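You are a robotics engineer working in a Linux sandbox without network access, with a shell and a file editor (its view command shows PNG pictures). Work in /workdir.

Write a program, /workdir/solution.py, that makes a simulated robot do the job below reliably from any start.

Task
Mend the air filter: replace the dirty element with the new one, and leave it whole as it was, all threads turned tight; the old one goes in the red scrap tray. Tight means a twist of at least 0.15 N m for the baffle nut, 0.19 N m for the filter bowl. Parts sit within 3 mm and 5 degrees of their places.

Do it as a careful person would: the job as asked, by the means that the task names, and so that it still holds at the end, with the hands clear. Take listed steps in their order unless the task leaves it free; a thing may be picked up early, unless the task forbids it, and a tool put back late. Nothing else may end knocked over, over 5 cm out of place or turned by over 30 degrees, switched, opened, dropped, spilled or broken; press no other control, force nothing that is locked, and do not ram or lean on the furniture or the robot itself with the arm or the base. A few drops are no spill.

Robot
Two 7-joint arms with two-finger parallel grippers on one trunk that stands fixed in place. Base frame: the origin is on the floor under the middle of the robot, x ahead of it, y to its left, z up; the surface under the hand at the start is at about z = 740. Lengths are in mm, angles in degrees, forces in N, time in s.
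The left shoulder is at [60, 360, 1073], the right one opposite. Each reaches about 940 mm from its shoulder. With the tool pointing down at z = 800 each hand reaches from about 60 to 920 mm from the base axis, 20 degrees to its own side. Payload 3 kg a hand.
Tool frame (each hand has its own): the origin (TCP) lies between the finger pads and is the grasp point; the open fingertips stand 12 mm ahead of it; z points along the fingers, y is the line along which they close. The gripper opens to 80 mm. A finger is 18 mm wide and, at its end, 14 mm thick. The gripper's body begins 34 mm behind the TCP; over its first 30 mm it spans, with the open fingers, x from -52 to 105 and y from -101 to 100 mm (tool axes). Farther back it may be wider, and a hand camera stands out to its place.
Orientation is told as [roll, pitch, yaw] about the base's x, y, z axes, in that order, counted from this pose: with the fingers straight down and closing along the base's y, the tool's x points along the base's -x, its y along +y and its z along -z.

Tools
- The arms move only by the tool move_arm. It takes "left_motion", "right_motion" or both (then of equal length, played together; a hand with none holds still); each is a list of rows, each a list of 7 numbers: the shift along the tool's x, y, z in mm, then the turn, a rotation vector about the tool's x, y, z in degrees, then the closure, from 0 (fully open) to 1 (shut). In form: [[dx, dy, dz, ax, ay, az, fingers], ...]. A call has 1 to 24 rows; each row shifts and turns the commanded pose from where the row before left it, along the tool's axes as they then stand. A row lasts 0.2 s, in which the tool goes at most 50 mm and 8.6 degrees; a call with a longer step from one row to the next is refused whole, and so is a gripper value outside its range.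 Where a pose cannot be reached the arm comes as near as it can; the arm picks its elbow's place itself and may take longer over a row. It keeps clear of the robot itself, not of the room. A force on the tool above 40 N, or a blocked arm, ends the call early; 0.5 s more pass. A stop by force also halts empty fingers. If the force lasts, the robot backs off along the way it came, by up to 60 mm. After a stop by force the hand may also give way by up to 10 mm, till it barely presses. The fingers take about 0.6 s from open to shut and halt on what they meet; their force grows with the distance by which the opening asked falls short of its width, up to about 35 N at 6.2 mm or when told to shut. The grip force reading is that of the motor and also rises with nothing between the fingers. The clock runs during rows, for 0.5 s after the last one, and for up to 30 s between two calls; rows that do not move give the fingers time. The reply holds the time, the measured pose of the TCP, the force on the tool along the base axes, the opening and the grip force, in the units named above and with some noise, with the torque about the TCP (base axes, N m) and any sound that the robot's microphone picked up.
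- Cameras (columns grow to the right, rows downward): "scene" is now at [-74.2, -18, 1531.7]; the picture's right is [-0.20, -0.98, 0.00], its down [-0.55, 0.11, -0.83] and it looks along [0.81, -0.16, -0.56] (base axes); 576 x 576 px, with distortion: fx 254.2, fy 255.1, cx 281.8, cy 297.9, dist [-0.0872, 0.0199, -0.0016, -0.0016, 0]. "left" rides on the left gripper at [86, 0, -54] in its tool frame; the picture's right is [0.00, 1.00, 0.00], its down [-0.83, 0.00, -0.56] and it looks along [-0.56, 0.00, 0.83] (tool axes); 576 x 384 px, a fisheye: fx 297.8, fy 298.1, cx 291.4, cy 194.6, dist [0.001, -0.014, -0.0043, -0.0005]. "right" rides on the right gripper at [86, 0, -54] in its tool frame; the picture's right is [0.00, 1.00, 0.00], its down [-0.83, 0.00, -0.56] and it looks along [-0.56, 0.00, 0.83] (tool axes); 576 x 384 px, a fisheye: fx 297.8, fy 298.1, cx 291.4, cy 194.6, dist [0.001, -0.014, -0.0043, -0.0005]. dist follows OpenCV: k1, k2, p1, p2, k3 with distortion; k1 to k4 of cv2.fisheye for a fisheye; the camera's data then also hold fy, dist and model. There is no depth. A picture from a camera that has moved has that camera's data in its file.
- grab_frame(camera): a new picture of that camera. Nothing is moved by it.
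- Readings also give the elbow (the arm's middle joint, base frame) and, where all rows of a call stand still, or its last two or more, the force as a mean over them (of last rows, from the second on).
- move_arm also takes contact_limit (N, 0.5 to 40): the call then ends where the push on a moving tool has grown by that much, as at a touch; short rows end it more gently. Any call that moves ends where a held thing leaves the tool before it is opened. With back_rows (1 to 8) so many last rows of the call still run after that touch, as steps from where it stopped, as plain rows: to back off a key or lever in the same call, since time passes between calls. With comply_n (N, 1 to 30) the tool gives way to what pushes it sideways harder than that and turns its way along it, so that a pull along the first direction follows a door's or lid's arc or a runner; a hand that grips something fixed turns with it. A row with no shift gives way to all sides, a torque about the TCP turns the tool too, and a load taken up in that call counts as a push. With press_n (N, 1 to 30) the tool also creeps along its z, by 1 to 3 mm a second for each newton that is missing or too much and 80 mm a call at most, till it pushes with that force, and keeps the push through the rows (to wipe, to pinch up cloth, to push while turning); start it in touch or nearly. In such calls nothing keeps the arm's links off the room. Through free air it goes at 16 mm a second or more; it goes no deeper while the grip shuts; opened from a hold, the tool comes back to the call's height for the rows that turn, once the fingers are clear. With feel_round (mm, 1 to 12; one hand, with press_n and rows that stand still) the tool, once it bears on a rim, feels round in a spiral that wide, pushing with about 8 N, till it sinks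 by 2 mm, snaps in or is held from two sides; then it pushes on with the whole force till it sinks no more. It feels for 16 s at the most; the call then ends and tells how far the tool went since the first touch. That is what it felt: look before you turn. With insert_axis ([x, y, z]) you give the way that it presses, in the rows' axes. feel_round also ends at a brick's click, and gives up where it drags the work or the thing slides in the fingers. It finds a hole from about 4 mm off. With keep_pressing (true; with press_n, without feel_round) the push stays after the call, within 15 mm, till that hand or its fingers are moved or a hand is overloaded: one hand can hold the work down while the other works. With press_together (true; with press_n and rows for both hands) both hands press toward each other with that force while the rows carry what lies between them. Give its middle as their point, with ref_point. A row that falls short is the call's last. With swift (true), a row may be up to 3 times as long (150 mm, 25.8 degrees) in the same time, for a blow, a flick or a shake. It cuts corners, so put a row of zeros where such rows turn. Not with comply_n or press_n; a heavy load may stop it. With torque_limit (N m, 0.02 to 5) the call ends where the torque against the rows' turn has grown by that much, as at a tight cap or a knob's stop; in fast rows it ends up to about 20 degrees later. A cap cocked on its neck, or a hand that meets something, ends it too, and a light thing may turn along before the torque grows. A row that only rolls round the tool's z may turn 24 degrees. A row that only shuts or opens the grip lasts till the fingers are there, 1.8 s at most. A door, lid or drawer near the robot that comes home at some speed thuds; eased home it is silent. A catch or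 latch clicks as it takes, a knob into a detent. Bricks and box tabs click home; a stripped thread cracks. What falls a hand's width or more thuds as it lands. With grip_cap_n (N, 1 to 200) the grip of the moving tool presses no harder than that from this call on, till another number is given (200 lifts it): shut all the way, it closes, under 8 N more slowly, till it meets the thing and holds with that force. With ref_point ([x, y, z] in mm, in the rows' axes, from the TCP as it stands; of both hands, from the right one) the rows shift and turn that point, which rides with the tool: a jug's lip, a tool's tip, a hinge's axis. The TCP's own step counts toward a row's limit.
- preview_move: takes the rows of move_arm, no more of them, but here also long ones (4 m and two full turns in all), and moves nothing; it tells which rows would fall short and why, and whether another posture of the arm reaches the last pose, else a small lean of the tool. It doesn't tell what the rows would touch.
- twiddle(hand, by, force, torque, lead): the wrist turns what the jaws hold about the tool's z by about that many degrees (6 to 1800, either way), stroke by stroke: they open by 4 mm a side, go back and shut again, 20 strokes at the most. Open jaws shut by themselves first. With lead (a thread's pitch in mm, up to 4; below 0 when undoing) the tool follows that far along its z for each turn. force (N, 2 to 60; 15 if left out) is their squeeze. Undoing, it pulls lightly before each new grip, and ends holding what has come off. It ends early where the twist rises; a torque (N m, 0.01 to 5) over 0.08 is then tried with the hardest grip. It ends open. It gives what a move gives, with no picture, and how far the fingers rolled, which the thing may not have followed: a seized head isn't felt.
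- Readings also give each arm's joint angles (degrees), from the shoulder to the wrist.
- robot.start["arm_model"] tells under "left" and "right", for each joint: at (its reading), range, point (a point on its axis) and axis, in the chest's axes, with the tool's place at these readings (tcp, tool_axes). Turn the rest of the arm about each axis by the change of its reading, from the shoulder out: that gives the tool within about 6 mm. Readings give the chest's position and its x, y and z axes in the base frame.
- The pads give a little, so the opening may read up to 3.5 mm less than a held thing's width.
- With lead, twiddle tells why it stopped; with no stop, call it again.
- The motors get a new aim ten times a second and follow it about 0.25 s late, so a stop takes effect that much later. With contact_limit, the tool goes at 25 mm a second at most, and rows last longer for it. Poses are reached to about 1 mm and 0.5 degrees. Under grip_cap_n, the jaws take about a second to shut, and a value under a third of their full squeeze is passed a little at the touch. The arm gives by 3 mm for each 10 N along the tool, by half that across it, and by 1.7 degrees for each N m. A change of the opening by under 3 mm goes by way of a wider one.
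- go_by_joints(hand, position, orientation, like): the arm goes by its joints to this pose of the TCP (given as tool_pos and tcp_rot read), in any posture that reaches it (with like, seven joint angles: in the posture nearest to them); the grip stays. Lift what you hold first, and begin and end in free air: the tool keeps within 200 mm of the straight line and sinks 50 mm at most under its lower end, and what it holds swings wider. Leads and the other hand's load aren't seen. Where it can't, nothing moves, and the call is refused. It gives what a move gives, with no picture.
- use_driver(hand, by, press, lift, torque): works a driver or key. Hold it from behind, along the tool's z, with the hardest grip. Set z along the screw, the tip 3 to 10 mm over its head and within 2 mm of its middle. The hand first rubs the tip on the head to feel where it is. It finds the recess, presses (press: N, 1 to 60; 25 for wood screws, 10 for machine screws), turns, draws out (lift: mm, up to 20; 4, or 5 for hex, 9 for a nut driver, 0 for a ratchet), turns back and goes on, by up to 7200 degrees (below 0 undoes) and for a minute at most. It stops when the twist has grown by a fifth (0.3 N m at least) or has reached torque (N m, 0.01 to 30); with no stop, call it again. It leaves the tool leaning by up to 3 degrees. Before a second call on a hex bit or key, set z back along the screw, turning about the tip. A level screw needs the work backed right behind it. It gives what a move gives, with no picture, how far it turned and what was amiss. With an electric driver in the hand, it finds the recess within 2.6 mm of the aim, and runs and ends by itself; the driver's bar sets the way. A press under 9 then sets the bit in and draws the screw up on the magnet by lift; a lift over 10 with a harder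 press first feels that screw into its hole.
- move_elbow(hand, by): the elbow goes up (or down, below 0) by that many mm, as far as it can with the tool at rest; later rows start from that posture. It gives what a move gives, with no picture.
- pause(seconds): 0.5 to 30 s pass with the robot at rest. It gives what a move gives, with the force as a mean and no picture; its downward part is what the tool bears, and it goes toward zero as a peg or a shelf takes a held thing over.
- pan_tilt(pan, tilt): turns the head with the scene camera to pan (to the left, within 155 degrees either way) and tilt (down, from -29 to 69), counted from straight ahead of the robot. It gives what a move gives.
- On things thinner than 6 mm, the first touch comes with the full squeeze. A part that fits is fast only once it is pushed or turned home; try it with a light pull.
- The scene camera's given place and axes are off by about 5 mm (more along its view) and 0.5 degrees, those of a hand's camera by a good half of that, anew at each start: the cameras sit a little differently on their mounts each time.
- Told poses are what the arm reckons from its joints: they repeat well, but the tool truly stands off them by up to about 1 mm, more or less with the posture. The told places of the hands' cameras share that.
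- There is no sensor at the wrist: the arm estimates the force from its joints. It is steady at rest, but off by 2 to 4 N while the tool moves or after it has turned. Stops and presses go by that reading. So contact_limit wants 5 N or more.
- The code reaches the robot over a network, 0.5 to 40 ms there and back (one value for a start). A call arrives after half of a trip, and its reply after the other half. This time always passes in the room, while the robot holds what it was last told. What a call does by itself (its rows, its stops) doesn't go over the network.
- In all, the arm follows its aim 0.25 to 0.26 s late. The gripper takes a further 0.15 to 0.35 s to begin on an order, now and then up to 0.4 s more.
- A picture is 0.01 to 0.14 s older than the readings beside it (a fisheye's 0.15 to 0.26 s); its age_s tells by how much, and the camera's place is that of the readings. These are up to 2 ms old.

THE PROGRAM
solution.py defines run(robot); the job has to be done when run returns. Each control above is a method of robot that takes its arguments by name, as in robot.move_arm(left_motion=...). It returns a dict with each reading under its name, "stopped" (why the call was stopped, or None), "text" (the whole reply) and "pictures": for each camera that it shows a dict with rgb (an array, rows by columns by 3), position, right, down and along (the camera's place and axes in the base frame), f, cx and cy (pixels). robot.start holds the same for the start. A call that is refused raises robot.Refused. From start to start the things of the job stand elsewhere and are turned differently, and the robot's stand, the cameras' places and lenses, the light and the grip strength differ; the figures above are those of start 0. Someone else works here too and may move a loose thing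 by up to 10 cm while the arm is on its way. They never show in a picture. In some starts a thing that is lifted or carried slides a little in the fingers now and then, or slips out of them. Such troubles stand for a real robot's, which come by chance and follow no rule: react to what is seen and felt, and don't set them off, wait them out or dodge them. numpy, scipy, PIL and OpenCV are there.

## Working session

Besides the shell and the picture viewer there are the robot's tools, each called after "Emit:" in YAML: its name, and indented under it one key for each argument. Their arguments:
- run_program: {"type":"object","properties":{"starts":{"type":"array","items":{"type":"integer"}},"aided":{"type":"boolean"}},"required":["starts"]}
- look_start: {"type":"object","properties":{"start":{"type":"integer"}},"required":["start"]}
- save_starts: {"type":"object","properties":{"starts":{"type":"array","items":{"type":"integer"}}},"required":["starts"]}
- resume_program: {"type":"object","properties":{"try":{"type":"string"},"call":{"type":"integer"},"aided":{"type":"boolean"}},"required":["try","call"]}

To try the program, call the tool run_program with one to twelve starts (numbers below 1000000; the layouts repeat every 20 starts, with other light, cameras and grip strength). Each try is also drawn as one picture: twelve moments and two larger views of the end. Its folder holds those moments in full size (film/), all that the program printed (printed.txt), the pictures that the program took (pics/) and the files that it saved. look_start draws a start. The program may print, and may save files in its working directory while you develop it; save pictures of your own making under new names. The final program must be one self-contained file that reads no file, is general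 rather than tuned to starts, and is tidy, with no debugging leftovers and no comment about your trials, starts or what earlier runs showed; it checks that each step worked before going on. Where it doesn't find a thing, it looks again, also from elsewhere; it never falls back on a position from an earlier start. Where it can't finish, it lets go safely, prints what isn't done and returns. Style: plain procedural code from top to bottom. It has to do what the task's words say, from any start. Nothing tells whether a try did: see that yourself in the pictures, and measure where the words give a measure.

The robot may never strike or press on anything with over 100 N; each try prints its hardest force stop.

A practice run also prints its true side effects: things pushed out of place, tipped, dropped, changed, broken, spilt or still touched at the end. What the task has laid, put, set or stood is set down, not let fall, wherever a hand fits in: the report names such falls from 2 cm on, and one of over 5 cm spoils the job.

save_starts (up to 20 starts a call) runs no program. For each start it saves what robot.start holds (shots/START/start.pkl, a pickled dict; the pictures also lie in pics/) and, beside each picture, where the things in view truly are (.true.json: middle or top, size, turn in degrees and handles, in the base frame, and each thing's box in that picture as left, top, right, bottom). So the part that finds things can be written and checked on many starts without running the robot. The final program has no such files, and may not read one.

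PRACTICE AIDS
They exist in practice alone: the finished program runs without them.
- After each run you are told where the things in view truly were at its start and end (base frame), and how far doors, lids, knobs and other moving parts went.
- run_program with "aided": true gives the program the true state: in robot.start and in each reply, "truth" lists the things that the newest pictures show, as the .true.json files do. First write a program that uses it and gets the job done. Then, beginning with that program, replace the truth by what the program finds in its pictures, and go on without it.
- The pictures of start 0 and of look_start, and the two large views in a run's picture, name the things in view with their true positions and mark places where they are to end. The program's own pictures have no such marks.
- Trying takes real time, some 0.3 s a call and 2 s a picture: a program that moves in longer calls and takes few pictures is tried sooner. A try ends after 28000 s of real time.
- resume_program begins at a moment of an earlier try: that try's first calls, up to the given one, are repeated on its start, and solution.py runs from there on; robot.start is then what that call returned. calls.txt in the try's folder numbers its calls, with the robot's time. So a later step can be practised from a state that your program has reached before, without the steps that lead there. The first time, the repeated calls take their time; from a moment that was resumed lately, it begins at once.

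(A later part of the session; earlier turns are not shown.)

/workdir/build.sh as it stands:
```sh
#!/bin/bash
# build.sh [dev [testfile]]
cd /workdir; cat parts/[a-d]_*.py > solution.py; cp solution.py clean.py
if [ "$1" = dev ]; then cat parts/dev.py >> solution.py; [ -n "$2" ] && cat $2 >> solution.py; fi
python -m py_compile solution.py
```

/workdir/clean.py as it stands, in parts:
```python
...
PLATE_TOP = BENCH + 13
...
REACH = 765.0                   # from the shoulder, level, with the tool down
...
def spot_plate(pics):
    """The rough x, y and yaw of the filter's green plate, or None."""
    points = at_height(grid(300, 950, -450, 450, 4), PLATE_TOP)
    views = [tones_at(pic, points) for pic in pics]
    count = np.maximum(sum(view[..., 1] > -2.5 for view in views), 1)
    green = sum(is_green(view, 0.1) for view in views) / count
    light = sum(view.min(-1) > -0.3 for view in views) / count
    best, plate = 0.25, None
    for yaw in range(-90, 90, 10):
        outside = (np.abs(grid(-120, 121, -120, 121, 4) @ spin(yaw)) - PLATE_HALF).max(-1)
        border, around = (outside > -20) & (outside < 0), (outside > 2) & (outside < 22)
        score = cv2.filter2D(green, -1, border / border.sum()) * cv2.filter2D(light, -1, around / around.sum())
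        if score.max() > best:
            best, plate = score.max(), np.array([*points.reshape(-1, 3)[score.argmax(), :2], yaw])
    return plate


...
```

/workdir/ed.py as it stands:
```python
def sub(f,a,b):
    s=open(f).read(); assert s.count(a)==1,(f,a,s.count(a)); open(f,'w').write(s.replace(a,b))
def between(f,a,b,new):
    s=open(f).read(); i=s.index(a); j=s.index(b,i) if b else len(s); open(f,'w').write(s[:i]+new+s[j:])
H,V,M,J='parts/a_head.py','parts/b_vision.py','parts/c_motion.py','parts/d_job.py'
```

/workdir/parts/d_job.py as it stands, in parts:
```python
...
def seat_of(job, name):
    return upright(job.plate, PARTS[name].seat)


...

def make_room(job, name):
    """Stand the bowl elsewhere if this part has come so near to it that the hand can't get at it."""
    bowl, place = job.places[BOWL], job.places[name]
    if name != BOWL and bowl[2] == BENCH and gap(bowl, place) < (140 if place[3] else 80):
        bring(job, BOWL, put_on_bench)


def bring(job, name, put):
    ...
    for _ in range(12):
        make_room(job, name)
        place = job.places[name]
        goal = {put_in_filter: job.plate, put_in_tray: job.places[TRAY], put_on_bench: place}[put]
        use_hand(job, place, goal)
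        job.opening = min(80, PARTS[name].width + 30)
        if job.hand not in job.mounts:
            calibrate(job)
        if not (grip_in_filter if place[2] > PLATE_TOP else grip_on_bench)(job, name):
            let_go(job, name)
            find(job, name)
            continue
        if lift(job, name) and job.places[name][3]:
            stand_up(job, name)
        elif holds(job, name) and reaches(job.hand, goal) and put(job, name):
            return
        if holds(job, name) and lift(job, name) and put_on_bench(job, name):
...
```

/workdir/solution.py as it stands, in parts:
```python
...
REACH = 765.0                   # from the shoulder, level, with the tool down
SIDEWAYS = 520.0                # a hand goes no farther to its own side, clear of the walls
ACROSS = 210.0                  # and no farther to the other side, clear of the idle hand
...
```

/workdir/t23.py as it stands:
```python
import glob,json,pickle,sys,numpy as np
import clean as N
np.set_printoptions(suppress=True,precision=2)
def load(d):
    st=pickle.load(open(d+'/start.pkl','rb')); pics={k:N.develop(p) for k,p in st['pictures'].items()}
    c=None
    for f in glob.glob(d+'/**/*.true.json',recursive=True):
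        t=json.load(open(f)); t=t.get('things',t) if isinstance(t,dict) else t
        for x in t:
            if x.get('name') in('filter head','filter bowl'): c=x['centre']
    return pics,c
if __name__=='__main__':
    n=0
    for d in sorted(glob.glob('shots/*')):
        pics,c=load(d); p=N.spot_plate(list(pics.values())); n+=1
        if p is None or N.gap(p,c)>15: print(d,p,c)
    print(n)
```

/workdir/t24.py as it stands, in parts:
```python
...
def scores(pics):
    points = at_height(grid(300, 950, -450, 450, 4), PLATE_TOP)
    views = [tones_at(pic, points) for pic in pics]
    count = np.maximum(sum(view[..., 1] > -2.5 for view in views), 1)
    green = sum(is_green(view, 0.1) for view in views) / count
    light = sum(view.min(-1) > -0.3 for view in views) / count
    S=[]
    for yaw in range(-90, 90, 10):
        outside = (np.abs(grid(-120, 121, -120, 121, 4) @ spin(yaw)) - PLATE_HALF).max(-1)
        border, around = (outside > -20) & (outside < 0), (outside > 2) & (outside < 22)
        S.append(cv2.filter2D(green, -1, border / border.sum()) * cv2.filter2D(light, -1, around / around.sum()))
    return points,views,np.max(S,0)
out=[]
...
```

View /tmp/a.png

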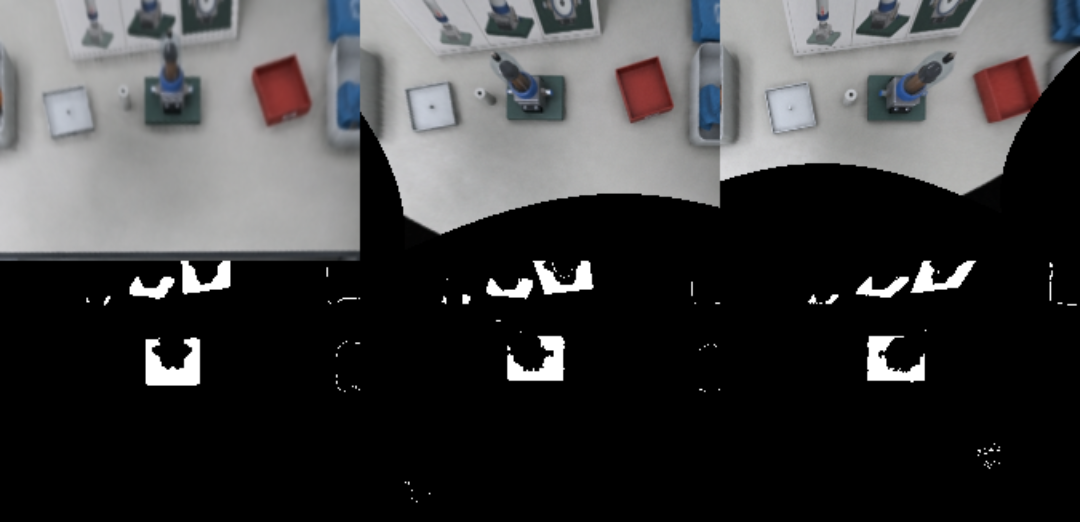

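```bash
cd /workdir; PYTHONPATH=. python - <<'E'
from ed import *
sub(V,'''        score = cv2.filter2D(green, -1, border / border.sum()) * cv2.filter2D(light, -1, around / around.sum())
''','''        score = cv2.filter2D(green, -1, border / border.sum()) * cv2.filter2D(light, -1, around / around.sum())
        score[points[..., 0] > REACH + 30] = 0
''')
sub(V,'''"""The rough x, y and yaw of the filter's green plate, or None."""''','''"""The rough x, y and yaw of the filter's green plate within the hands' reach, or None."""''')
sub(J,'''        make_room(job, name)
        place = job.places[name]
''','''        make_room(job, name)
        is_fitted = job.places[name][2] > PLATE_TOP
        place = seat_of(job, name) if is_fitted else job.places[name]
''')
sub(J,'(grip_in_filter if place[2] > PLATE_TOP else grip_on_bench)','(grip_in_filter if is_fitted else grip_on_bench)')
E
./build.sh; sed -i 's/return points,views,np.max(S,0)/return points,views,np.max(S,0)*(points[...,0]<=REACH+30)/' t24.py; python t24.py; python t23.py
```

```text
0:0.52/0.27 1:0.51/0.22 10:0.56/0.26 11:0.55/0.27 12:0.52/0.25 13:0.53/0.26 14:0.52/0.26 148:0.46/0.25 15:0.59/0.24 16:0.55/0.28 17:0.56/0.26 18:0.47/0.21 19:0.50/0.27 2:0.56/0.23 200:0.57/0.24 201:0.53/0.26 202:0.45/0.22 203:0.50/0.36 204:0.54/0.27 205:0.52/0.26 206:0.51/0.37 207:0.47/0.31 208:0.51/0.25 209:0.59/0.32 210:0.61/0.25 211:0.48/0.25 212:0.52/0.26 213:0.50/0.25 214:0.59/0.26 215:0.46/0.24 216:0.52/0.27 217:0.54/0.26 218:0.56/0.26 3:0.53/0.26 4:0.57/0.27 5:0.53/0.26 6:0.52/0.33 7:0.53/0.29 8:0.52/0.26 9:0.55/0.32
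40
```

```bash
cd /workdir; sed -i 's/REACH+30/REACH+60/' t24.py; python t24.py | tr ' ' '\n' | awk -F'[:/]' '{printf "%s %.2f\n",$0,$2-$3}' | sort -k2 -n | head -4; grep -n "REACH" parts/[a-d]_*.py | cut -c1-150
```

```text
207:0.47/0.40 0.07
206:0.51/0.40 0.11
203:0.50/0.36 0.14
6:0.52/0.37 0.15
parts/a_head.py:32:REACH = 765.0                   # from the shoulder, level, with the tool down
parts/b_vision.py:94:        score[points[..., 0] > REACH + 30] = 0
parts/c_motion.py:31:    return shoulder(hand) + (xy - shoulder(hand)) * min(1, REACH / gap(xy, shoulder(hand)))
```

```bash
cd /workdir; PYTHONPATH=. python - <<'E'
from ed import *
sub(V,'> REACH + 30] = 0','> AHEAD] = 0')
sub(H,'SIDEWAYS = 520.0 ','AHEAD = 795.0                   # a filter farther ahead than this is out of reach\nSIDEWAYS = 520.0 ')
E
./build.sh; awk 'length>120' solution.py; python t23.py; diff solution.py solution_056.py | grep -c '^[<>]'; cp solution.py solution_057.py
```

```text
40
9
```

Emit:
run_program:
  starts: [220,221,222,223,224,226,227,228,229,232,236,239]

```text
start 220: the program ran to its end; ended at 535 s after 359 calls; force stops 0; side effects: none; picture: runs/058_start220/film.png
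truly, at the start (base frame, mm): new element middle [623.0, 138.0, 758.0], turned -90.0 degrees; baffle nut middle [653.0, -40.0, 851.0], turned -90.0 degrees; filter bowl middle [653.0, -40.0, 839.0], turned -90.0 degrees; dirty element middle [653.0, -40.0, 825.0], turned -90.0 degrees; red scrap tray top [626.0, -281.0, 745.0], turned -70.0 degrees; red scrap tray middle [626.0, -281.0, 752.0], turned -70.0 degrees; white spares tray middle [632.0, 248.0, 747.0], turned -87.0 degrees; filter head middle [653.0, -40.0, 795.0], turned -90.0 degrees; blue t-shirt middle [652.0, -569.0, 780.0], its own corners (two of the hem, then the upper outer ends) [[696.0, -628.0, 745.0], [648.0, -592.0, 745.0], [659.0, -470.0, 745.0], [735.0, -608.0, 745.0]], the middle of its top edge [645.0, -544.0, 801.0], 17% lying open; leaflet middle [888.0, 11.0, 873.0], turned -89.0 degrees; orange t-shirt middle [652.0, 491.0, 780.0], its own corners (two of the hem, then the upper outer ends) [[696.0, 432.0, 745.0], [648.0, 468.0, 745.0], [659.0, 590.0, 745.0], [735.0, 452.0, 745.0]], the middle of its top edge [645.0, 516.0, 801.0], 17% lying open; shirt basket middle [650.0, -565.0, 765.0], turned -90.0 degrees
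truly, at the end (base frame, mm): new element middle [653.0, -40.0, 825.0], turned -90.0 degrees; baffle nut middle [653.0, -40.0, 851.0], turned 68.0 degrees; filter bowl middle [653.0, -40.0, 839.0], turned 92.0 degrees; dirty element middle [626.0, -281.0, 763.0], turned -89.0 degrees; red scrap tray top [626.0, -281.0, 745.0], turned -70.0 degrees; orange t-shirt middle [652.0, 491.0, 780.0], its own corners (two of the hem, then the upper outer ends) [[696.0, 432.0, 745.0], [648.0, 468.0, 745.0], [659.0, 590.0, 745.0], [735.0, 452.0, 745.0]], the middle of its top edge [645.0, 516.0, 801.0], 17% lying open; blue t-shirt middle [652.0, -569.0, 780.0], its own corners (two of the hem, then the upper outer ends) [[696.0, -628.0, 745.0], [648.0, -592.0, 745.0], [659.0, -470.0, 745.0], [735.0, -608.0, 745.0]], the middle of its top edge [645.0, -544.0, 801.0], 17% lying open; shirt basket middle [650.0, 495.0, 765.0], turned -90.0 degrees; shirt basket middle [650.0, -565.0, 765.0], turned -90.0 degrees; red scrap tray middle [626.0, -281.0, 752.0], turned -70.0 degrees; white spares tray middle [632.0, 248.0, 747.0], turned -87.0 degrees
The baffle nut is tight, at about 0.32 N m.
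The filter bowl is tight, at about 0.32 N m.
The air filter is mended.

start 221: the program ran to its end; ended at 576 s after 397 calls; force stops 0; side effects: none; picture: runs/058_start221/film.png
truly, at the start (base frame, mm): new element middle [600.0, 409.0, 758.0], turned -154.0 degrees; baffle nut middle [653.0, 60.0, 851.0], turned -90.0 degrees; filter bowl middle [653.0, 60.0, 839.0], turned -90.0 degrees; dirty element middle [653.0, 60.0, 825.0], turned -90.0 degrees; red scrap tray top [665.0, -178.0, 745.0], turned -123.0 degrees; white spares tray middle [638.0, 262.0, 747.0], turned -64.0 degrees; red scrap tray middle [665.0, -178.0, 752.0], turned -123.0 degrees; orange t-shirt middle [652.0, 591.0, 780.0], its own corners (two of the hem, then the upper outer ends) [[696.0, 532.0, 745.0], [648.0, 568.0, 745.0], [659.0, 690.0, 745.0], [735.0, 552.0, 745.0]], the middle of its top edge [645.0, 616.0, 801.0], 17% lying open; shirt basket middle [650.0, 595.0, 765.0], turned -90.0 degrees; filter head middle [653.0, 60.0, 795.0], turned -90.0 degrees
truly, at the end (base frame, mm): new element middle [654.0, 62.0, 825.0], turned 157.0 degrees; baffle nut middle [654.0, 62.0, 851.0], turned -107.0 degrees; filter bowl middle [654.0, 62.0, 839.0], turned -64.0 degrees; dirty element middle [664.0, -177.0, 763.0], turned -90.0 degrees; red scrap tray top [665.0, -178.0, 745.0], turned -123.0 degrees; blue t-shirt middle [652.0, -469.0, 780.0], its own corners (two of the hem, then the upper outer ends) [[696.0, -528.0, 745.0], [648.0, -492.0, 745.0], [659.0, -370.0, 745.0], [735.0, -508.0, 745.0]], the middle of its top edge [645.0, -444.0, 801.0], 17% lying open; orange t-shirt middle [652.0, 591.0, 780.0], its own corners (two of the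 hem, then the upper outer ends) [[696.0, 532.0, 745.0], [648.0, 568.0, 745.0], [659.0, 690.0, 745.0], [735.0, 552.0, 745.0]], the middle of its top edge [645.0, 616.0, 801.0], 17% lying open; shirt basket middle [650.0, -465.0, 765.0], turned -90.0 degrees; shirt basket middle [650.0, 595.0, 765.0], turned -90.0 degrees; white spares tray middle [638.0, 262.0, 747.0], turned -64.0 degrees
The baffle nut is tight, at about 0.28 N m.
The filter bowl is tight, at about 0.32 N m.
The air filter is mended.

start 222: the program ran to its end; ended at 549 s after 377 calls; force stops 0; side effects: none; picture: runs/058_start222/film.png
truly, at the start (base frame, mm): new element middle [646.0, 321.0, 758.0], turned 92.0 degrees; baffle nut middle [603.0, 10.0, 851.0], turned -90.0 degrees; filter bowl middle [603.0, 10.0, 839.0], turned -90.0 degrees; dirty element middle [603.0, 10.0, 825.0], turned -90.0 degrees; red scrap tray top [594.0, -219.0, 745.0], turned -93.0 degrees; red scrap tray middle [594.0, -219.0, 752.0], turned -93.0 degrees; white spares tray middle [586.0, 284.0, 747.0], turned -67.0 degrees; filter head middle [603.0, 10.0, 795.0], turned -90.0 degrees; blue t-shirt middle [602.0, -519.0, 780.0], its own corners (two of the hem, then the upper outer ends) [[647.0, -578.0, 745.0], [598.0, -542.0, 745.0], [609.0, -420.0, 745.0], [685.0, -557.0, 745.0]], the middle of its top edge [595.0, -494.0, 801.0], 17% lying open; shirt basket middle [600.0, -515.0, 765.0], turned -90.0 degrees; orange t-shirt middle [601.0, 541.0, 780.0], its own corners (two of the hem, then the upper outer ends) [[646.0, 482.0, 745.0], [598.0, 518.0, 745.0], [608.0, 640.0, 745.0], [685.0, 503.0, 745.0]], the middle of its top edge [595.0, 566.0, 801.0], 17% lying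 open
truly, at the end (base frame, mm): new element middle [603.0, 10.0, 825.0], turned 42.0 degrees; baffle nut middle [603.0, 11.0, 851.0], turned -106.0 degrees; filter bowl middle [603.0, 11.0, 839.0], turned -79.0 degrees; dirty element middle [593.0, -219.0, 763.0], turned -90.0 degrees; red scrap tray top [594.0, -219.0, 745.0], turned -93.0 degrees; blue t-shirt middle [602.0, -519.0, 780.0], its own corners (two of the hem, then the upper outer ends) [[647.0, -578.0, 745.0], [598.0, -542.0, 745.0], [609.0, -420.0, 745.0], [685.0, -557.0, 745.0]], the middle of its top edge [595.0, -494.0, 801.0], 17% lying open; orange t-shirt middle [601.0, 541.0, 780.0], its own corners (two of the hem, then the upper outer ends) [[646.0, 482.0, 745.0], [598.0, 518.0, 745.0], [608.0, 640.0, 745.0], [685.0, 503.0, 745.0]], the middle of its top edge [595.0, 566.0, 801.0], 17% lying open; shirt basket middle [600.0, -515.0, 765.0], turned -90.0 degrees; shirt basket middle [600.0, 545.0, 765.0], turned -90.0 degrees; white spares tray middle [586.0, 284.0, 747.0], turned -67.0 degrees; red scrap tray middle [594.0, -219.0, 752.0], turned -93.0 degrees
The baffle nut is tight, at about 0.26 N m.
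The filter bowl is tight, at about 0.29 N m.
The air filter is mended.

start 223: the program ran to its end; ended at 530 s after 359 calls; force stops 0; side effects: none; picture: runs/058_start223/film.png
truly, at the start (base frame, mm): new element middle [422.0, 283.0, 758.0], turned -123.0 degrees; baffle nut middle [603.0, 110.0, 851.0], turned -90.0 degrees; filter bowl middle [603.0, 110.0, 839.0], turned -90.0 degrees; dirty element middle [603.0, 110.0, 825.0], turned -90.0 degrees; red scrap tray top [568.0, -187.0, 745.0], turned -78.0 degrees; red scrap tray middle [568.0, -187.0, 752.0], turned -78.0 degrees; white spares tray middle [611.0, 359.0, 747.0], turned -97.0 degrees; orange t-shirt middle [602.0, 641.0, 780.0], its own corners (two of the hem, then the upper outer ends) [[646.0, 582.0, 745.0], [598.0, 618.0, 745.0], [609.0, 740.0, 745.0], [685.0, 602.0, 745.0]], the middle of its top edge [595.0, 666.0, 801.0], 17% lying open; blue t-shirt middle [602.0, -419.0, 780.0], its own corners (two of the hem, then the upper outer ends) [[646.0, -478.0, 745.0], [598.0, -442.0, 745.0], [609.0, -320.0, 745.0], [685.0, -458.0, 745.0]], the middle of its top edge [595.0, -394.0, 801.0], 17% lying open; leaflet middle [807.0, 101.0, 873.0], turned -95.0 degrees; filter head middle [603.0, 110.0, 795.0], turned -90.0 degrees; shirt basket middle [600.0, -415.0, 765.0], turned -90.0 degrees; shirt basket middle [600.0, 645.0, 765.0], turned -90.0 degrees; folded blue t-shirt middle [853.0, -383.0, 771.0], turned -89.0 degrees; folded blue t-shirt middle [861.0, -378.0, 750.0], turned -91.0 degrees
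truly, at the end (base frame, mm): new element middle [602.0, 110.0, 825.0], turned -123.0 degrees; baffle nut middle [602.0, 110.0, 851.0], turned 86.0 degrees; filter bowl middle [602.0, 110.0, 839.0], turned 108.0 degrees; dirty element middle [568.0, -186.0, 763.0], turned -150.0 degrees; red scrap tray top [568.0, -187.0, 745.0], turned -78.0 degrees; blue t-shirt middle [602.0, -419.0, 780.0], its own corners (two of the hem, then the upper outer ends) [[646.0, -478.0, 745.0], [598.0, -442.0, 745.0], [609.0, -320.0, 745.0], [685.0, -458.0, 745.0]], the middle of its top edge [595.0, -394.0, 801.0], 17% lying open; shirt basket middle [600.0, -415.0, 765.0], turned -90.0 degrees; orange t-shirt middle [602.0, 641.0, 780.0], its own corners (two of the hem, then the upper outer ends) [[646.0, 582.0, 745.0], [598.0, 618.0, 745.0], [609.0, 740.0, 745.0], [685.0, 602.0, 745.0]], the middle of its top edge [595.0, 666.0, 801.0], 17% lying open; shirt basket middle [600.0, 645.0, 765.0], turned -90.0 degrees; white spares tray middle [611.0, 359.0, 747.0], turned -97.0 degrees; red scrap tray middle [568.0, -187.0, 752.0], turned -78.0 degrees
The baffle nut is tight, at about 0.29 N m.
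The filter bowl is tight, at about 0.29 N m.
The air filter is mended.

start 224: the program ran to its end; ended at 540 s after 369 calls; force stops 0; side effects: none; picture: runs/058_start224/film.png
truly, at the start (base frame, mm): new element middle [437.0, 86.0, 758.0], turned 17.0 degrees; baffle nut middle [603.0, -40.0, 851.0], turned -90.0 degrees; filter bowl middle [603.0, -40.0, 839.0], turned -90.0 degrees; dirty element middle [603.0, -40.0, 825.0], turned -90.0 degrees; red scrap tray top [606.0, -305.0, 745.0], turned -80.0 degrees; red scrap tray middle [606.0, -305.0, 752.0], turned -80.0 degrees; blue t-shirt middle [602.0, -569.0, 780.0], its own corners (two of the hem, then the upper outer ends) [[647.0, -628.0, 745.0], [598.0, -592.0, 745.0], [609.0, -470.0, 745.0], [685.0, -607.0, 745.0]], the middle of its top edge [595.0, -544.0, 801.0], 17% lying open; white spares tray middle [612.0, 242.0, 747.0], turned -101.0 degrees; shirt basket middle [600.0, -565.0, 765.0], turned -90.0 degrees; filter head middle [603.0, -40.0, 795.0], turned -90.0 degrees; orange t-shirt middle [602.0, 491.0, 780.0], its own corners (two of the hem, then the upper outer ends) [[646.0, 432.0, 745.0], [598.0, 468.0, 745.0], [608.0, 590.0, 745.0], [685.0, 453.0, 745.0]], the middle of its top edge [595.0, 516.0, 801.0], 17% lying open; leaflet middle [813.0, 12.0, 873.0], turned -87.0 degrees
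truly, at the end (base frame, mm): new element middle [603.0, -40.0, 825.0], turned 14.0 degrees; baffle nut middle [603.0, -40.0, 851.0], turned 68.0 degrees; filter bowl middle [603.0, -40.0, 839.0], turned 93.0 degrees; dirty element middle [604.0, -304.0, 763.0], turned -78.0 degrees; red scrap tray top [606.0, -305.0, 745.0], turned -80.0 degrees; orange t-shirt middle [602.0, 491.0, 780.0], its own corners (two of the hem, then the upper outer ends) [[646.0, 432.0, 745.0], [598.0, 468.0, 745.0], [608.0, 590.0, 745.0], [685.0, 453.0, 745.0]], the middle of its top edge [595.0, 516.0, 801.0], 17% lying open; blue t-shirt middle [602.0, -569.0, 780.0], its own corners (two of the hem, then the upper outer ends) [[647.0, -628.0, 745.0], [598.0, -592.0, 745.0], [609.0, -470.0, 745.0], [685.0, -607.0, 745.0]], the middle of its top edge [595.0, -544.0, 801.0], 17% lying open; shirt basket middle [600.0, 495.0, 765.0], turned -90.0 degrees; shirt basket middle [600.0, -565.0, 765.0], turned -90.0 degrees; red scrap tray middle [606.0, -305.0, 752.0], turned -80.0 degrees; white spares tray middle [612.0, 242.0, 747.0], turned -101.0 degrees
The baffle nut is tight, at about 0.21 N m.
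The filter bowl is tight, at about 0.29 N m.
The air filter is mended.

start 226: the program ran to its end; ended at 547 s after 364 calls; force stops 0; side effects: none; picture: runs/058_start226/film.png
truly, at the start (base frame, mm): new element middle [517.0, 157.0, 758.0], turned 9.0 degrees; baffle nut middle [603.0, 60.0, 851.0], turned -90.0 degrees; filter bowl middle [603.0, 60.0, 839.0], turned -90.0 degrees; dirty element middle [603.0, 60.0, 825.0], turned -90.0 degrees; red scrap tray top [570.0, -192.0, 745.0], turned -89.0 degrees; red scrap tray middle [570.0, -192.0, 752.0], turned -89.0 degrees; white spares tray middle [622.0, 321.0, 747.0], turned -90.0 degrees; filter head middle [603.0, 60.0, 795.0], turned -90.0 degrees; blue t-shirt middle [602.0, -469.0, 780.0], its own corners (two of the hem, then the upper outer ends) [[647.0, -528.0, 745.0], [598.0, -492.0, 745.0], [609.0, -370.0, 745.0], [685.0, -507.0, 745.0]], the middle of its top edge [595.0, -444.0, 801.0], 17% lying open; leaflet middle [818.0, 118.0, 873.0], turned -93.0 degrees; shirt basket middle [600.0, -465.0, 765.0], turned -90.0 degrees; folded blue t-shirt middle [853.0, -432.0, 771.0], turned -89.0 degrees; orange t-shirt middle [601.0, 591.0, 780.0], its own corners (two of the hem, then the upper outer ends) [[646.0, 532.0, 745.0], [598.0, 568.0, 745.0], [608.0, 690.0, 745.0], [685.0, 553.0, 745.0]], the middle of its top edge [595.0, 616.0, 801.0], 17% lying open; folded blue t-shirt middle [861.0, -428.0, 750.0], turned -91.0 degrees; shirt basket middle [600.0, 595.0, 765.0], turned -90.0 degrees
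truly, at the end (base frame, mm): new element middle [602.0, 60.0, 825.0], turned 29.0 degrees; baffle nut middle [603.0, 60.0, 851.0], turned 86.0 degrees; filter bowl middle [603.0, 60.0, 839.0], turned 105.0 degrees; dirty element middle [570.0, -193.0, 763.0], turned -91.0 degrees; red scrap tray top [570.0, -192.0, 745.0], turned -89.0 degrees; blue t-shirt middle [602.0, -469.0, 780.0], its own corners (two of the hem, then the upper outer ends) [[647.0, -528.0, 745.0], [598.0, -492.0, 745.0], [609.0, -370.0, 745.0], [685.0, -507.0, 745.0]], the middle of its top edge [595.0, -444.0, 801.0], 17% lying open; orange t-shirt middle [601.0, 591.0, 780.0], its own corners (two of the hem, then the upper outer ends) [[646.0, 532.0, 745.0], [598.0, 568.0, 745.0], [608.0, 690.0, 745.0], [685.0, 553.0, 745.0]], the middle of its top edge [595.0, 616.0, 801.0], 17% lying open; shirt basket middle [600.0, -465.0, 765.0], turned -90.0 degrees; shirt basket middle [600.0, 595.0, 765.0], turned -90.0 degrees; white spares tray middle [622.0, 321.0, 747.0], turned -90.0 degrees; red scrap tray middle [570.0, -192.0, 752.0], turned -89.0 degrees
Looking where the dirty element has got to.
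The baffle nut is tight, at about 0.26 N m.
The filter bowl is tight, at about 0.34 N m.
The air filter is mended.

start 227: the program ran to its end; ended at 553 s after 368 calls; force stops 0; side effects: none; picture: runs/058_start227/film.png
truly, at the start (base frame, mm): new element middle [407.0, 256.0, 758.0], turned -128.0 degrees; baffle nut middle [603.0, 60.0, 851.0], turned -90.0 degrees; filter bowl middle [603.0, 60.0, 839.0], turned -90.0 degrees; dirty element middle [603.0, 60.0, 825.0], turned -90.0 degrees; red scrap tray top [604.0, -195.0, 745.0], turned -105.0 degrees; white spares tray middle [621.0, 267.0, 747.0], turned -88.0 degrees; filter head middle [603.0, 60.0, 795.0], turned -90.0 degrees; leaflet middle [811.0, 72.0, 873.0], turned -87.0 degrees; red scrap tray middle [604.0, -195.0, 752.0], turned -105.0 degrees; blue t-shirt middle [602.0, -469.0, 780.0], its own corners (two of the hem, then the upper outer ends) [[646.0, -528.0, 745.0], [598.0, -492.0, 745.0], [609.0, -370.0, 745.0], [685.0, -508.0, 745.0]], the middle of its top edge [595.0, -444.0, 801.0], 17% lying open; shirt basket middle [600.0, -465.0, 765.0], turned -90.0 degrees; orange t-shirt middle [602.0, 591.0, 780.0], its own corners (two of the hem, then the upper outer ends) [[646.0, 532.0, 745.0], [598.0, 568.0, 745.0], [609.0, 690.0, 745.0], [685.0, 552.0, 745.0]], the middle of its top edge [595.0, 616.0, 801.0], 17% lying open; folded blue t-shirt middle [853.0, -433.0, 771.0], turned -89.0 degrees
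truly, at the end (base frame, mm): new element middle [604.0, 61.0, 825.0], turned -129.0 degrees; baffle nut middle [603.0, 60.0, 851.0], turned -101.0 degrees; filter bowl middle [603.0, 60.0, 839.0], turned -76.0 degrees; dirty element middle [604.0, -195.0, 763.0], turned -89.0 degrees; red scrap tray top [604.0, -195.0, 745.0], turned -105.0 degrees; blue t-shirt middle [602.0, -469.0, 780.0], its own corners (two of the hem, then the upper outer ends) [[646.0, -528.0, 745.0], [598.0, -492.0, 745.0], [609.0, -370.0, 745.0], [685.0, -508.0, 745.0]], the middle of its top edge [595.0, -444.0, 801.0], 17% lying open; orange t-shirt middle [602.0, 591.0, 780.0], its own corners (two of the hem, then the upper outer ends) [[646.0, 532.0, 745.0], [598.0, 568.0, 745.0], [609.0, 690.0, 745.0], [685.0, 552.0, 745.0]], the middle of its top edge [595.0, 616.0, 801.0], 17% lying open; shirt basket middle [600.0, -465.0, 765.0], turned -90.0 degrees; shirt basket middle [600.0, 595.0, 765.0], turned -90.0 degrees; white spares tray middle [621.0, 267.0, 747.0], turned -88.0 degrees
The baffle nut is tight, at about 0.33 N m.
The filter bowl is tight, at about 0.35 N m.
The air filter is mended.

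start 228: the program ran to its end; ended at 557 s after 373 calls; force stops 0; side effects: none; picture: runs/058_start228/film.png
truly, at the start (base frame, mm): new element middle [699.0, 128.0, 758.0], turned 136.0 degrees; baffle nut middle [703.0, 10.0, 851.0], turned -90.0 degrees; filter bowl middle [703.0, 10.0, 839.0], turned -90.0 degrees; dirty element middle [703.0, 10.0, 825.0], turned -90.0 degrees; red scrap tray top [722.0, -262.0, 745.0], turned -72.0 degrees; white spares tray middle [678.0, 273.0, 747.0], turned -79.0 degrees; filter head middle [703.0, 10.0, 795.0], turned -90.0 degrees; red scrap tray middle [722.0, -262.0, 752.0], turned -72.0 degrees
truly, at the end (base frame, mm): new element middle [703.0, 10.0, 825.0], turned -174.0 degrees; baffle nut middle [703.0, 10.0, 851.0], turned -83.0 degrees; filter bowl middle [703.0, 10.0, 839.0], turned -58.0 degrees; dirty element middle [721.0, -262.0, 763.0], turned -90.0 degrees; red scrap tray top [722.0, -262.0, 745.0], turned -72.0 degrees; orange t-shirt middle [702.0, 541.0, 780.0], its own corners (two of the hem, then the upper outer ends) [[746.0, 482.0, 745.0], [698.0, 518.0, 745.0], [709.0, 640.0, 745.0], [785.0, 502.0, 745.0]], the middle of its top edge [695.0, 566.0, 801.0], 17% lying open; blue t-shirt middle [702.0, -519.0, 780.0], its own corners (two of the hem, then the upper outer ends) [[746.0, -578.0, 745.0], [698.0, -542.0, 745.0], [709.0, -420.0, 745.0], [785.0, -558.0, 745.0]], the middle of its top edge [695.0, -494.0, 801.0], 17% lying open; shirt basket middle [700.0, 545.0, 765.0], turned -90.0 degrees; shirt basket middle [700.0, -515.0, 765.0], turned -90.0 degrees
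The baffle nut is tight, at about 0.34 N m.
The filter bowl is tight, at about 0.23 N m.
The air filter is mended.

start 229: the program ran to its end; ended at 574 s after 395 calls; force stops 0; side effects: none; picture: runs/058_start229/film.png
truly, at the start (base frame, mm): new element middle [726.0, 193.0, 758.0], turned 107.0 degrees; baffle nut middle [603.0, -90.0, 851.0], turned -90.0 degrees; filter bowl middle [603.0, -90.0, 839.0], turned -90.0 degrees; dirty element middle [603.0, -90.0, 825.0], turned -90.0 degrees; red scrap tray top [599.0, -332.0, 745.0], turned -76.0 degrees; red scrap tray middle [599.0, -332.0, 752.0], turned -76.0 degrees; filter head middle [603.0, -90.0, 795.0], turned -90.0 degrees; white spares tray middle [593.0, 169.0, 747.0], turned -96.0 degrees; leaflet middle [807.0, -60.0, 873.0], turned -94.0 degrees; blue t-shirt middle [602.0, -619.0, 780.0], its own corners (two of the hem, then the upper outer ends) [[647.0, -678.0, 745.0], [599.0, -642.0, 745.0], [609.0, -520.0, 745.0], [685.0, -657.0, 745.0]], the middle of its top edge [595.0, -594.0, 801.0], 17% lying open
truly, at the end (base frame, mm): new element middle [603.0, -89.0, 825.0], turned 137.0 degrees; baffle nut middle [603.0, -89.0, 851.0], turned -108.0 degrees; filter bowl middle [603.0, -89.0, 839.0], turned -74.0 degrees; dirty element middle [598.0, -332.0, 763.0], turned -90.0 degrees; red scrap tray top [599.0, -332.0, 745.0], turned -76.0 degrees; orange t-shirt middle [602.0, 441.0, 780.0], its own corners (two of the hem, then the upper outer ends) [[646.0, 382.0, 745.0], [598.0, 418.0, 745.0], [608.0, 540.0, 745.0], [685.0, 403.0, 745.0]], the middle of its top edge [595.0, 466.0, 801.0], 17% lying open; shirt basket middle [600.0,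 445.0, 765.0], turned -90.0 degrees; blue t-shirt middle [602.0, -619.0, 780.0], its own corners (two of the hem, then the upper outer ends) [[647.0, -678.0, 745.0], [599.0, -642.0, 745.0], [609.0, -520.0, 745.0], [685.0, -657.0, 745.0]], the middle of its top edge [595.0, -594.0, 801.0], 17% lying open; shirt basket middle [600.0, -615.0, 765.0], turned -90.0 degrees; red scrap tray middle [599.0, -332.0, 752.0], turned -76.0 degrees
Looking where the baffle nut has got to.
The baffle nut is tight, at about 0.24 N m.
The filter bowl is tight, at about 0.33 N m.
The air filter is mended.

start 232: the program ran to its end; ended at 604 s after 400 calls; force stops 0; side effects: none; picture: runs/058_start232/film.png
truly, at the start (base frame, mm): new element middle [637.0, 194.0, 758.0], turned 109.0 degrees; baffle nut middle [753.0, 110.0, 851.0], turned -90.0 degrees; filter bowl middle [753.0, 110.0, 839.0], turned -90.0 degrees; dirty element middle [753.0, 110.0, 825.0], turned -90.0 degrees; red scrap tray top [708.0, -172.0, 745.0], turned -80.0 degrees; red scrap tray middle [708.0, -172.0, 752.0], turned -80.0 degrees; white spares tray middle [763.0, 381.0, 747.0], turned -121.0 degrees; filter head middle [753.0, 110.0, 795.0], turned -90.0 degrees; blue t-shirt middle [752.0, -418.0, 780.0], its own corners (two of the hem, then the upper outer ends) [[797.0, -478.0, 745.0], [748.0, -442.0, 745.0], [759.0, -320.0, 745.0], [835.0, -457.0, 745.0]], the middle of its top edge [745.0, -394.0, 801.0], 17% lying open
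truly, at the end (base frame, mm): new element middle [752.0, 111.0, 825.0], turned 108.0 degrees; baffle nut middle [752.0, 110.0, 851.0], turned 100.0 degrees; filter bowl middle [752.0, 110.0, 839.0], turned 109.0 degrees; dirty element middle [708.0, -173.0, 763.0], turned -139.0 degrees; red scrap tray top [708.0, -172.0, 745.0], turned -80.0 degrees; blue t-shirt middle [752.0, -418.0, 780.0], its own corners (two of the hem, then the upper outer ends) [[797.0, -478.0, 745.0], [748.0, -442.0, 745.0], [759.0, -320.0, 745.0], [835.0, -457.0, 745.0]], the middle of its top edge [745.0, -394.0, 801.0], 17% lying open
The baffle nut is tight, at about 0.28 N m.
The filter bowl is tight, at about 0.32 N m.
The air filter is mended.

start 236: the program ran to its end; ended at 719 s after 471 calls; force stops 0; side effects: none; picture: runs/058_start236/film.png
truly, at the start (base frame, mm): new element middle [658.0, 46.0, 758.0], turned 167.0 degrees; baffle nut middle [753.0, -90.0, 851.0], turned -90.0 degrees; filter bowl middle [753.0, -90.0, 839.0], turned -90.0 degrees; dirty element middle [753.0, -90.0, 825.0], turned -90.0 degrees; red scrap tray top [719.0, -335.0, 745.0], turned -112.0 degrees; white spares tray middle [753.0, 181.0, 747.0], turned -87.0 degrees; red scrap tray middle [719.0, -335.0, 752.0], turned -112.0 degrees; orange t-shirt middle [752.0, 442.0, 780.0], its own corners (two of the hem, then the upper outer ends) [[796.0, 382.0, 745.0], [748.0, 418.0, 745.0], [758.0, 540.0, 745.0], [835.0, 403.0, 745.0]], the middle of its top edge [745.0, 466.0, 801.0], 17% lying open; filter head middle [753.0, -90.0, 795.0], turned -90.0 degrees; shirt basket middle [750.0, 445.0, 765.0], turned -90.0 degrees
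truly, at the end (base frame, mm): new element middle [753.0, -89.0, 825.0], turned 56.0 degrees; baffle nut middle [753.0, -90.0, 851.0], turned 61.0 degrees; filter bowl middle [753.0, -90.0, 839.0], turned 93.0 degrees; dirty element middle [719.0, -335.0, 763.0], turned -90.0 degrees; red scrap tray top [719.0, -335.0, 745.0], turned -112.0 degrees; orange t-shirt middle [752.0, 442.0, 780.0], its own corners (two of the hem, then the upper outer ends) [[796.0, 382.0, 745.0], [748.0, 418.0, 745.0], [758.0, 540.0, 745.0], [835.0, 403.0, 745.0]], the middle of its top edge [745.0, 466.0, 801.0], 17% lying open; shirt basket middle [750.0, 445.0, 765.0], turned -90.0 degrees
Looking where the new element has got to.
Looking where the new element has got to.
Looking where the new element has got to.
Looking where the new element has got to.
The baffle nut is tight, at about 0.36 N m.
The filter bowl is tight, at about 0.31 N m.
The air filter is mended.

start 239: the program ran to its end; ended at 540 s after 353 calls; force stops 0; side effects: none; picture: runs/058_start239/film.png
truly, at the start (base frame, mm): new element middle [587.0, 154.0, 758.0], turned 152.0 degrees; baffle nut middle [703.0, -90.0, 851.0], turned -90.0 degrees; filter bowl middle [703.0, -90.0, 839.0], turned -90.0 degrees; dirty element middle [703.0, -90.0, 825.0], turned -90.0 degrees; red scrap tray top [672.0, -368.0, 745.0], turned -79.0 degrees; white spares tray middle [707.0, 182.0, 747.0], turned -93.0 degrees; red scrap tray middle [672.0, -368.0, 752.0], turned -79.0 degrees; orange t-shirt middle [702.0, 441.0, 780.0], its own corners (two of the hem, then the upper outer ends) [[746.0, 382.0, 745.0], [698.0, 418.0, 745.0], [709.0, 540.0, 745.0], [785.0, 402.0, 745.0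]], the middle of its top edge [695.0, 466.0, 801.0], 17% lying open; filter head middle [703.0, -90.0, 795.0], turned -90.0 degrees; shirt basket middle [700.0, 445.0, 765.0], turned -90.0 degrees; blue t-shirt middle [702.0, -619.0, 780.0], its own corners (two of the hem, then the upper outer ends) [[746.0, -678.0, 745.0], [698.0, -642.0, 745.0], [709.0, -520.0, 745.0], [785.0, -658.0, 745.0]], the middle of its top edge [695.0, -594.0, 801.0], 17% lying open
truly, at the end (base frame, mm): new element middle [704.0, -90.0, 825.0], turned 152.0 degrees; baffle nut middle [703.0, -90.0, 851.0], turned 71.0 degrees; filter bowl middle [703.0, -90.0, 839.0], turned 91.0 degrees; dirty element middle [672.0, -368.0, 763.0], turned -130.0 degrees; red scrap tray top [672.0, -368.0, 745.0], turned -79.0 degrees; orange t-shirt middle [702.0, 441.0, 780.0], its own corners (two of the hem, then the upper outer ends) [[746.0, 382.0, 745.0], [698.0, 418.0, 745.0], [709.0, 540.0, 745.0], [785.0, 402.0, 745.0]], the middle of its top edge [695.0, 466.0, 801.0], 17% lying open; shirt basket middle [700.0, 445.0, 765.0], turned -90.0 degrees; red scrap tray middle [672.0, -368.0, 752.0], turned -79.0 degrees; blue t-shirt middle [702.0, -619.0, 780.0], its own corners (two of the hem, then the upper outer ends) [[746.0, -678.0, 745.0], [698.0, -642.0, 745.0], [709.0, -520.0, 745.0], [785.0, -658.0, 745.0]], the middle of its top edge [695.0, -594.0, 801.0], 17% lying open; shirt basket middle [700.0, -615.0, 765.0], turned -90.0 degrees
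The baffle nut is tight, at about 0.31 N m.
The filter bowl is tight, at about 0.33 N m.
The air filter is mended.
```

```bash
cd /workdir && cmp solution.py solution_057.py && echo same; wc -l solution.py; cat runs/058_start236/printed.txt; ls runs/058_start236/ runs/058_start236/pics; grep -nE "open\(|imwrite|truth|pickle|np\.load|np\.save" solution.py
```

```text
same
950 solution.py
Looking where the new element has got to.
Looking where the new element has got to.
Looking where the new element has got to.
Looking where the new element has got to.
The baffle nut is tight, at about 0.36 N m.
The filter bowl is tight, at about 0.31 N m.
The air filter is mended.
runs/058_start236/:
calls.txt
film
film.png
pics
printed.txt
solution.py

runs/058_start236/pics:
000_left.json
000_left.png
000_right.json
000_right.png
000_scene.json
000_scene.png
005_left.json
005_left.png
008_left.json
008_left.png
013_right.json
013_right.png
017_right.json
017_right.png
020_right.json
020_right.png
024_right.json
024_right.png
028_right.json
028_right.png
033_right.json
033_right.png
037_right.json
037_right.png
080_right.json
080_right.png
151_right.json
151_right.png
160_right.json
160_right.png
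170_right.json
170_right.png
174_right.json
174_right.png
177_right.json
177_right.png
180_right.json
180_right.png
191_right.json
191_right.png
195_right.json
195_right.png
198_right.json
198_right.png
201_right.json
201_right.png
217_right.json
217_right.png
220_right.json
220_right.png
231_right.json
231_right.png
234_right.json
234_right.png
239_right.json
239_right.png
252_right.json
252_right.png
255_right.json
255_right.png
258_right.json
258_right.png
291_right.json
291_right.png
294_right.json
294_right.png
297_right.json
297_right.png
301_right.json
301_right.png
309_right.json
309_right.png
320_right.json
320_right.png
323_right.json
323_right.png
332_right.json
332_right.png
447_right.json
447_right.png
450_right.json
450_right.png
459_right.json
459_right.png
517_right.json
517_right.png
520_right.json
520_right.png
```

View /workdir/runs/058_start236/film.png

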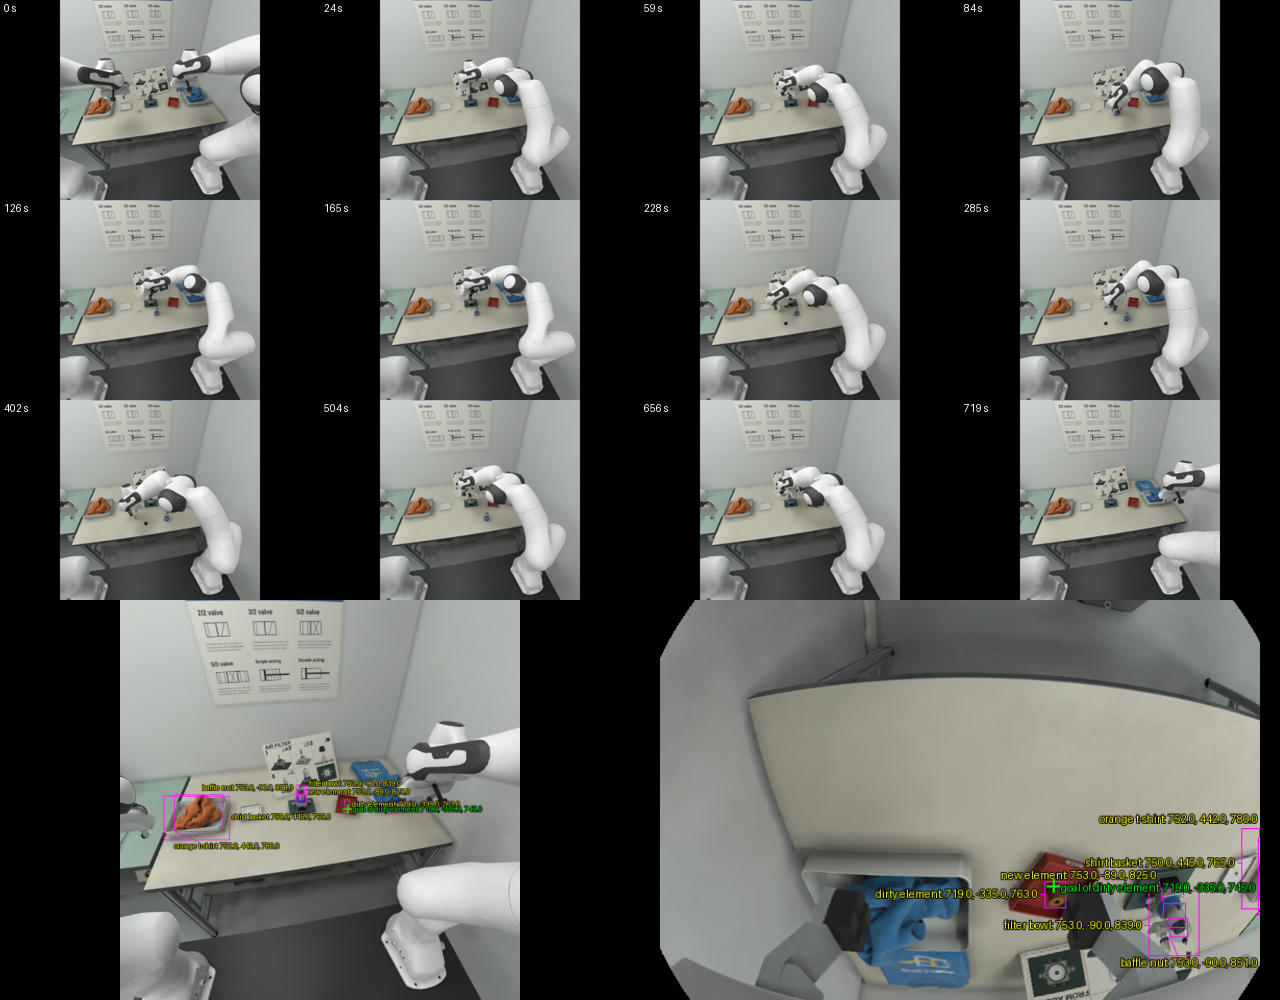

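```bash
cd /workdir && sed -n 172,325p runs/058_start236/calls.txt | cut -c1-220
```

```text
172 254.8 s move_arm
173 256.5 s move_arm
174 258.3 s move_arm
175 260.8 s move_arm
176 262.5 s move_arm
177 263.6 s move_arm
178 265.8 s move_arm
179 267.3 s move_arm
180 268.6 s move_arm
181 270.1 s move_arm
182 271.4 s move_arm
183 272.4 s pause
184 272.5 s grab_frame
185 277.6 s move_arm
186 278.6 s pause
187 278.6 s grab_frame
188 284.6 s move_arm
189 286.3 s move_arm
190 288.0 s move_arm
191 289.8 s move_arm
192 292.0 s move_arm
193 293.3 s move_arm
194 294.2 s move_arm
195 295.5 s move_arm
196 296.5 s pause
197 296.5 s grab_frame
198 297.6 s move_arm
199 298.6 s pause
200 298.6 s grab_frame
201 303.1 s move_arm
202 304.4 s move_arm
203 305.5 s pause
204 305.5 s grab_frame
205 311.3 s move_arm
206 313.6 s move_arm
207 315.3 s move_arm
208 316.6 s move_arm
209 319.1 s move_arm
210 321.8 s move_arm
211 323.1 s move_arm
212 323.8 s move_arm
213 325.5 s move_arm
214 326.8 s move_arm
215 327.9 s pause
216 327.9 s grab_frame
217 329.7 s move_arm
218 330.7 s pause
219 330.7 s grab_frame
220 336.9 s move_arm
221 337.9 s pause
222 337.9 s grab_frame
223 343.4 s move_arm
224 345.7 s move_arm
225 347.6 s move_arm
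226 349.4 s move_arm
227 351.9 s move_arm
228 354.2 s move_arm
229 355.5 s move_arm
230 357.6 s move_arm
231 359.0 s move_arm
232 360.1 s move_arm
233 362.0 s move_arm
234 363.2 s move_arm
235 364.3 s move_arm
236 367.0 s move_arm
237 368.6 s move_arm
238 370.1 s move_arm
239 371.2 s move_arm
240 373.2 s move_arm
241 375.2 s move_arm
242 377.1 s move_arm
243 378.6 s move_arm
244 381.1 s move_arm
245 383.0 s move_arm
246 384.9 s move_arm
247 385.7 s go_by_joints
248 386.8 s move_arm
249 388.3 s move_arm
250 389.6 s move_arm
251 390.6 s pause
252 390.6 s grab_frame
253 391.7 s move_arm
254 392.7 s pause
255 392.7 s grab_frame
256 395.3 s move_arm
257 396.3 s pause
258 396.3 s grab_frame
259 401.2 s move_arm
260 402.2 s pause
261 402.2 s grab_frame
262 404.3 s move_arm
263 406.0 s move_arm
264 407.7 s move_arm
265 408.8 s move_arm
266 411.1 s move_arm
267 414.2 s move_arm
268 415.2 s pause
269 415.2 s grab_frame
270 417.1 s move_arm
271 419.9 s move_arm
272 420.9 s move_arm
273 428.3 s move_arm
274 429.4 s move_arm
275 430.5 s move_arm
276 431.8 s move_arm
277 433.7 s move_arm
278 434.7 s pause
279 434.7 s grab_frame
280 440.3 s move_arm
281 441.3 s pause
282 441.3 s grab_frame
283 443.0 s move_arm
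284 444.3 s move_arm
285 446.0 s move_arm
286 447.8 s move_arm
287 450.1 s move_arm
288 453.4 s move_arm
289 454.4 s pause
290 454.4 s grab_frame
291 456.3 s move_arm
292 457.4 s move_arm
293 458.8 s move_arm
294 463.5 s move_arm
295 464.8 s move_arm
296 465.9 s move_arm
297 468.2 s move_arm
298 468.9 s move_arm
299 471.4 s move_arm
300 474.5 s move_arm
301 475.6 s move_arm
302 478.3 s move_arm
303 479.0 s move_arm
304 480.7 s move_arm
305 483.8 s move_arm
306 484.9 s move_arm
307 487.6 s move_arm
308 488.4 s move_arm
309 491.4 s move_arm
310 494.4 s move_arm
311 495.6 s move_arm
312 498.3 s move_arm
313 499.0 s move_arm
314 501.3 s move_arm
315 504.4 s move_arm
316 505.3 s move_arm
317 508.2 s move_arm
318 508.9 s move_arm
319 511.9 s move_arm
320 515.0 s move_arm
321 515.9 s move_arm
322 518.6 s move_arm
323 519.3 s move_arm
324 522.3 s move_arm
325 525.4 s move_arm
```

```bash
cd /workdir && python3 -c "
from PIL import Image, ImageDraw
ns=[177,180,191,195,198,201,217,220,231,234,239,252,255,258,291,294,297,301,309,320]
W,H=432,288
im=Image.new('RGB',(W*4,H*5))
for i,n in enumerate(ns):
    p=Image.open(f'runs/058_start236/pics/{n}_right.png').convert('RGB').resize((W,H))
    ImageDraw.Draw(p).text((40,5),str(n),fill=(255,0,0))
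    im.paste(p,((i%4)*W,(i//4)*H))
im.save('/tmp/m236.png')
"
```

```text
(no output)
```

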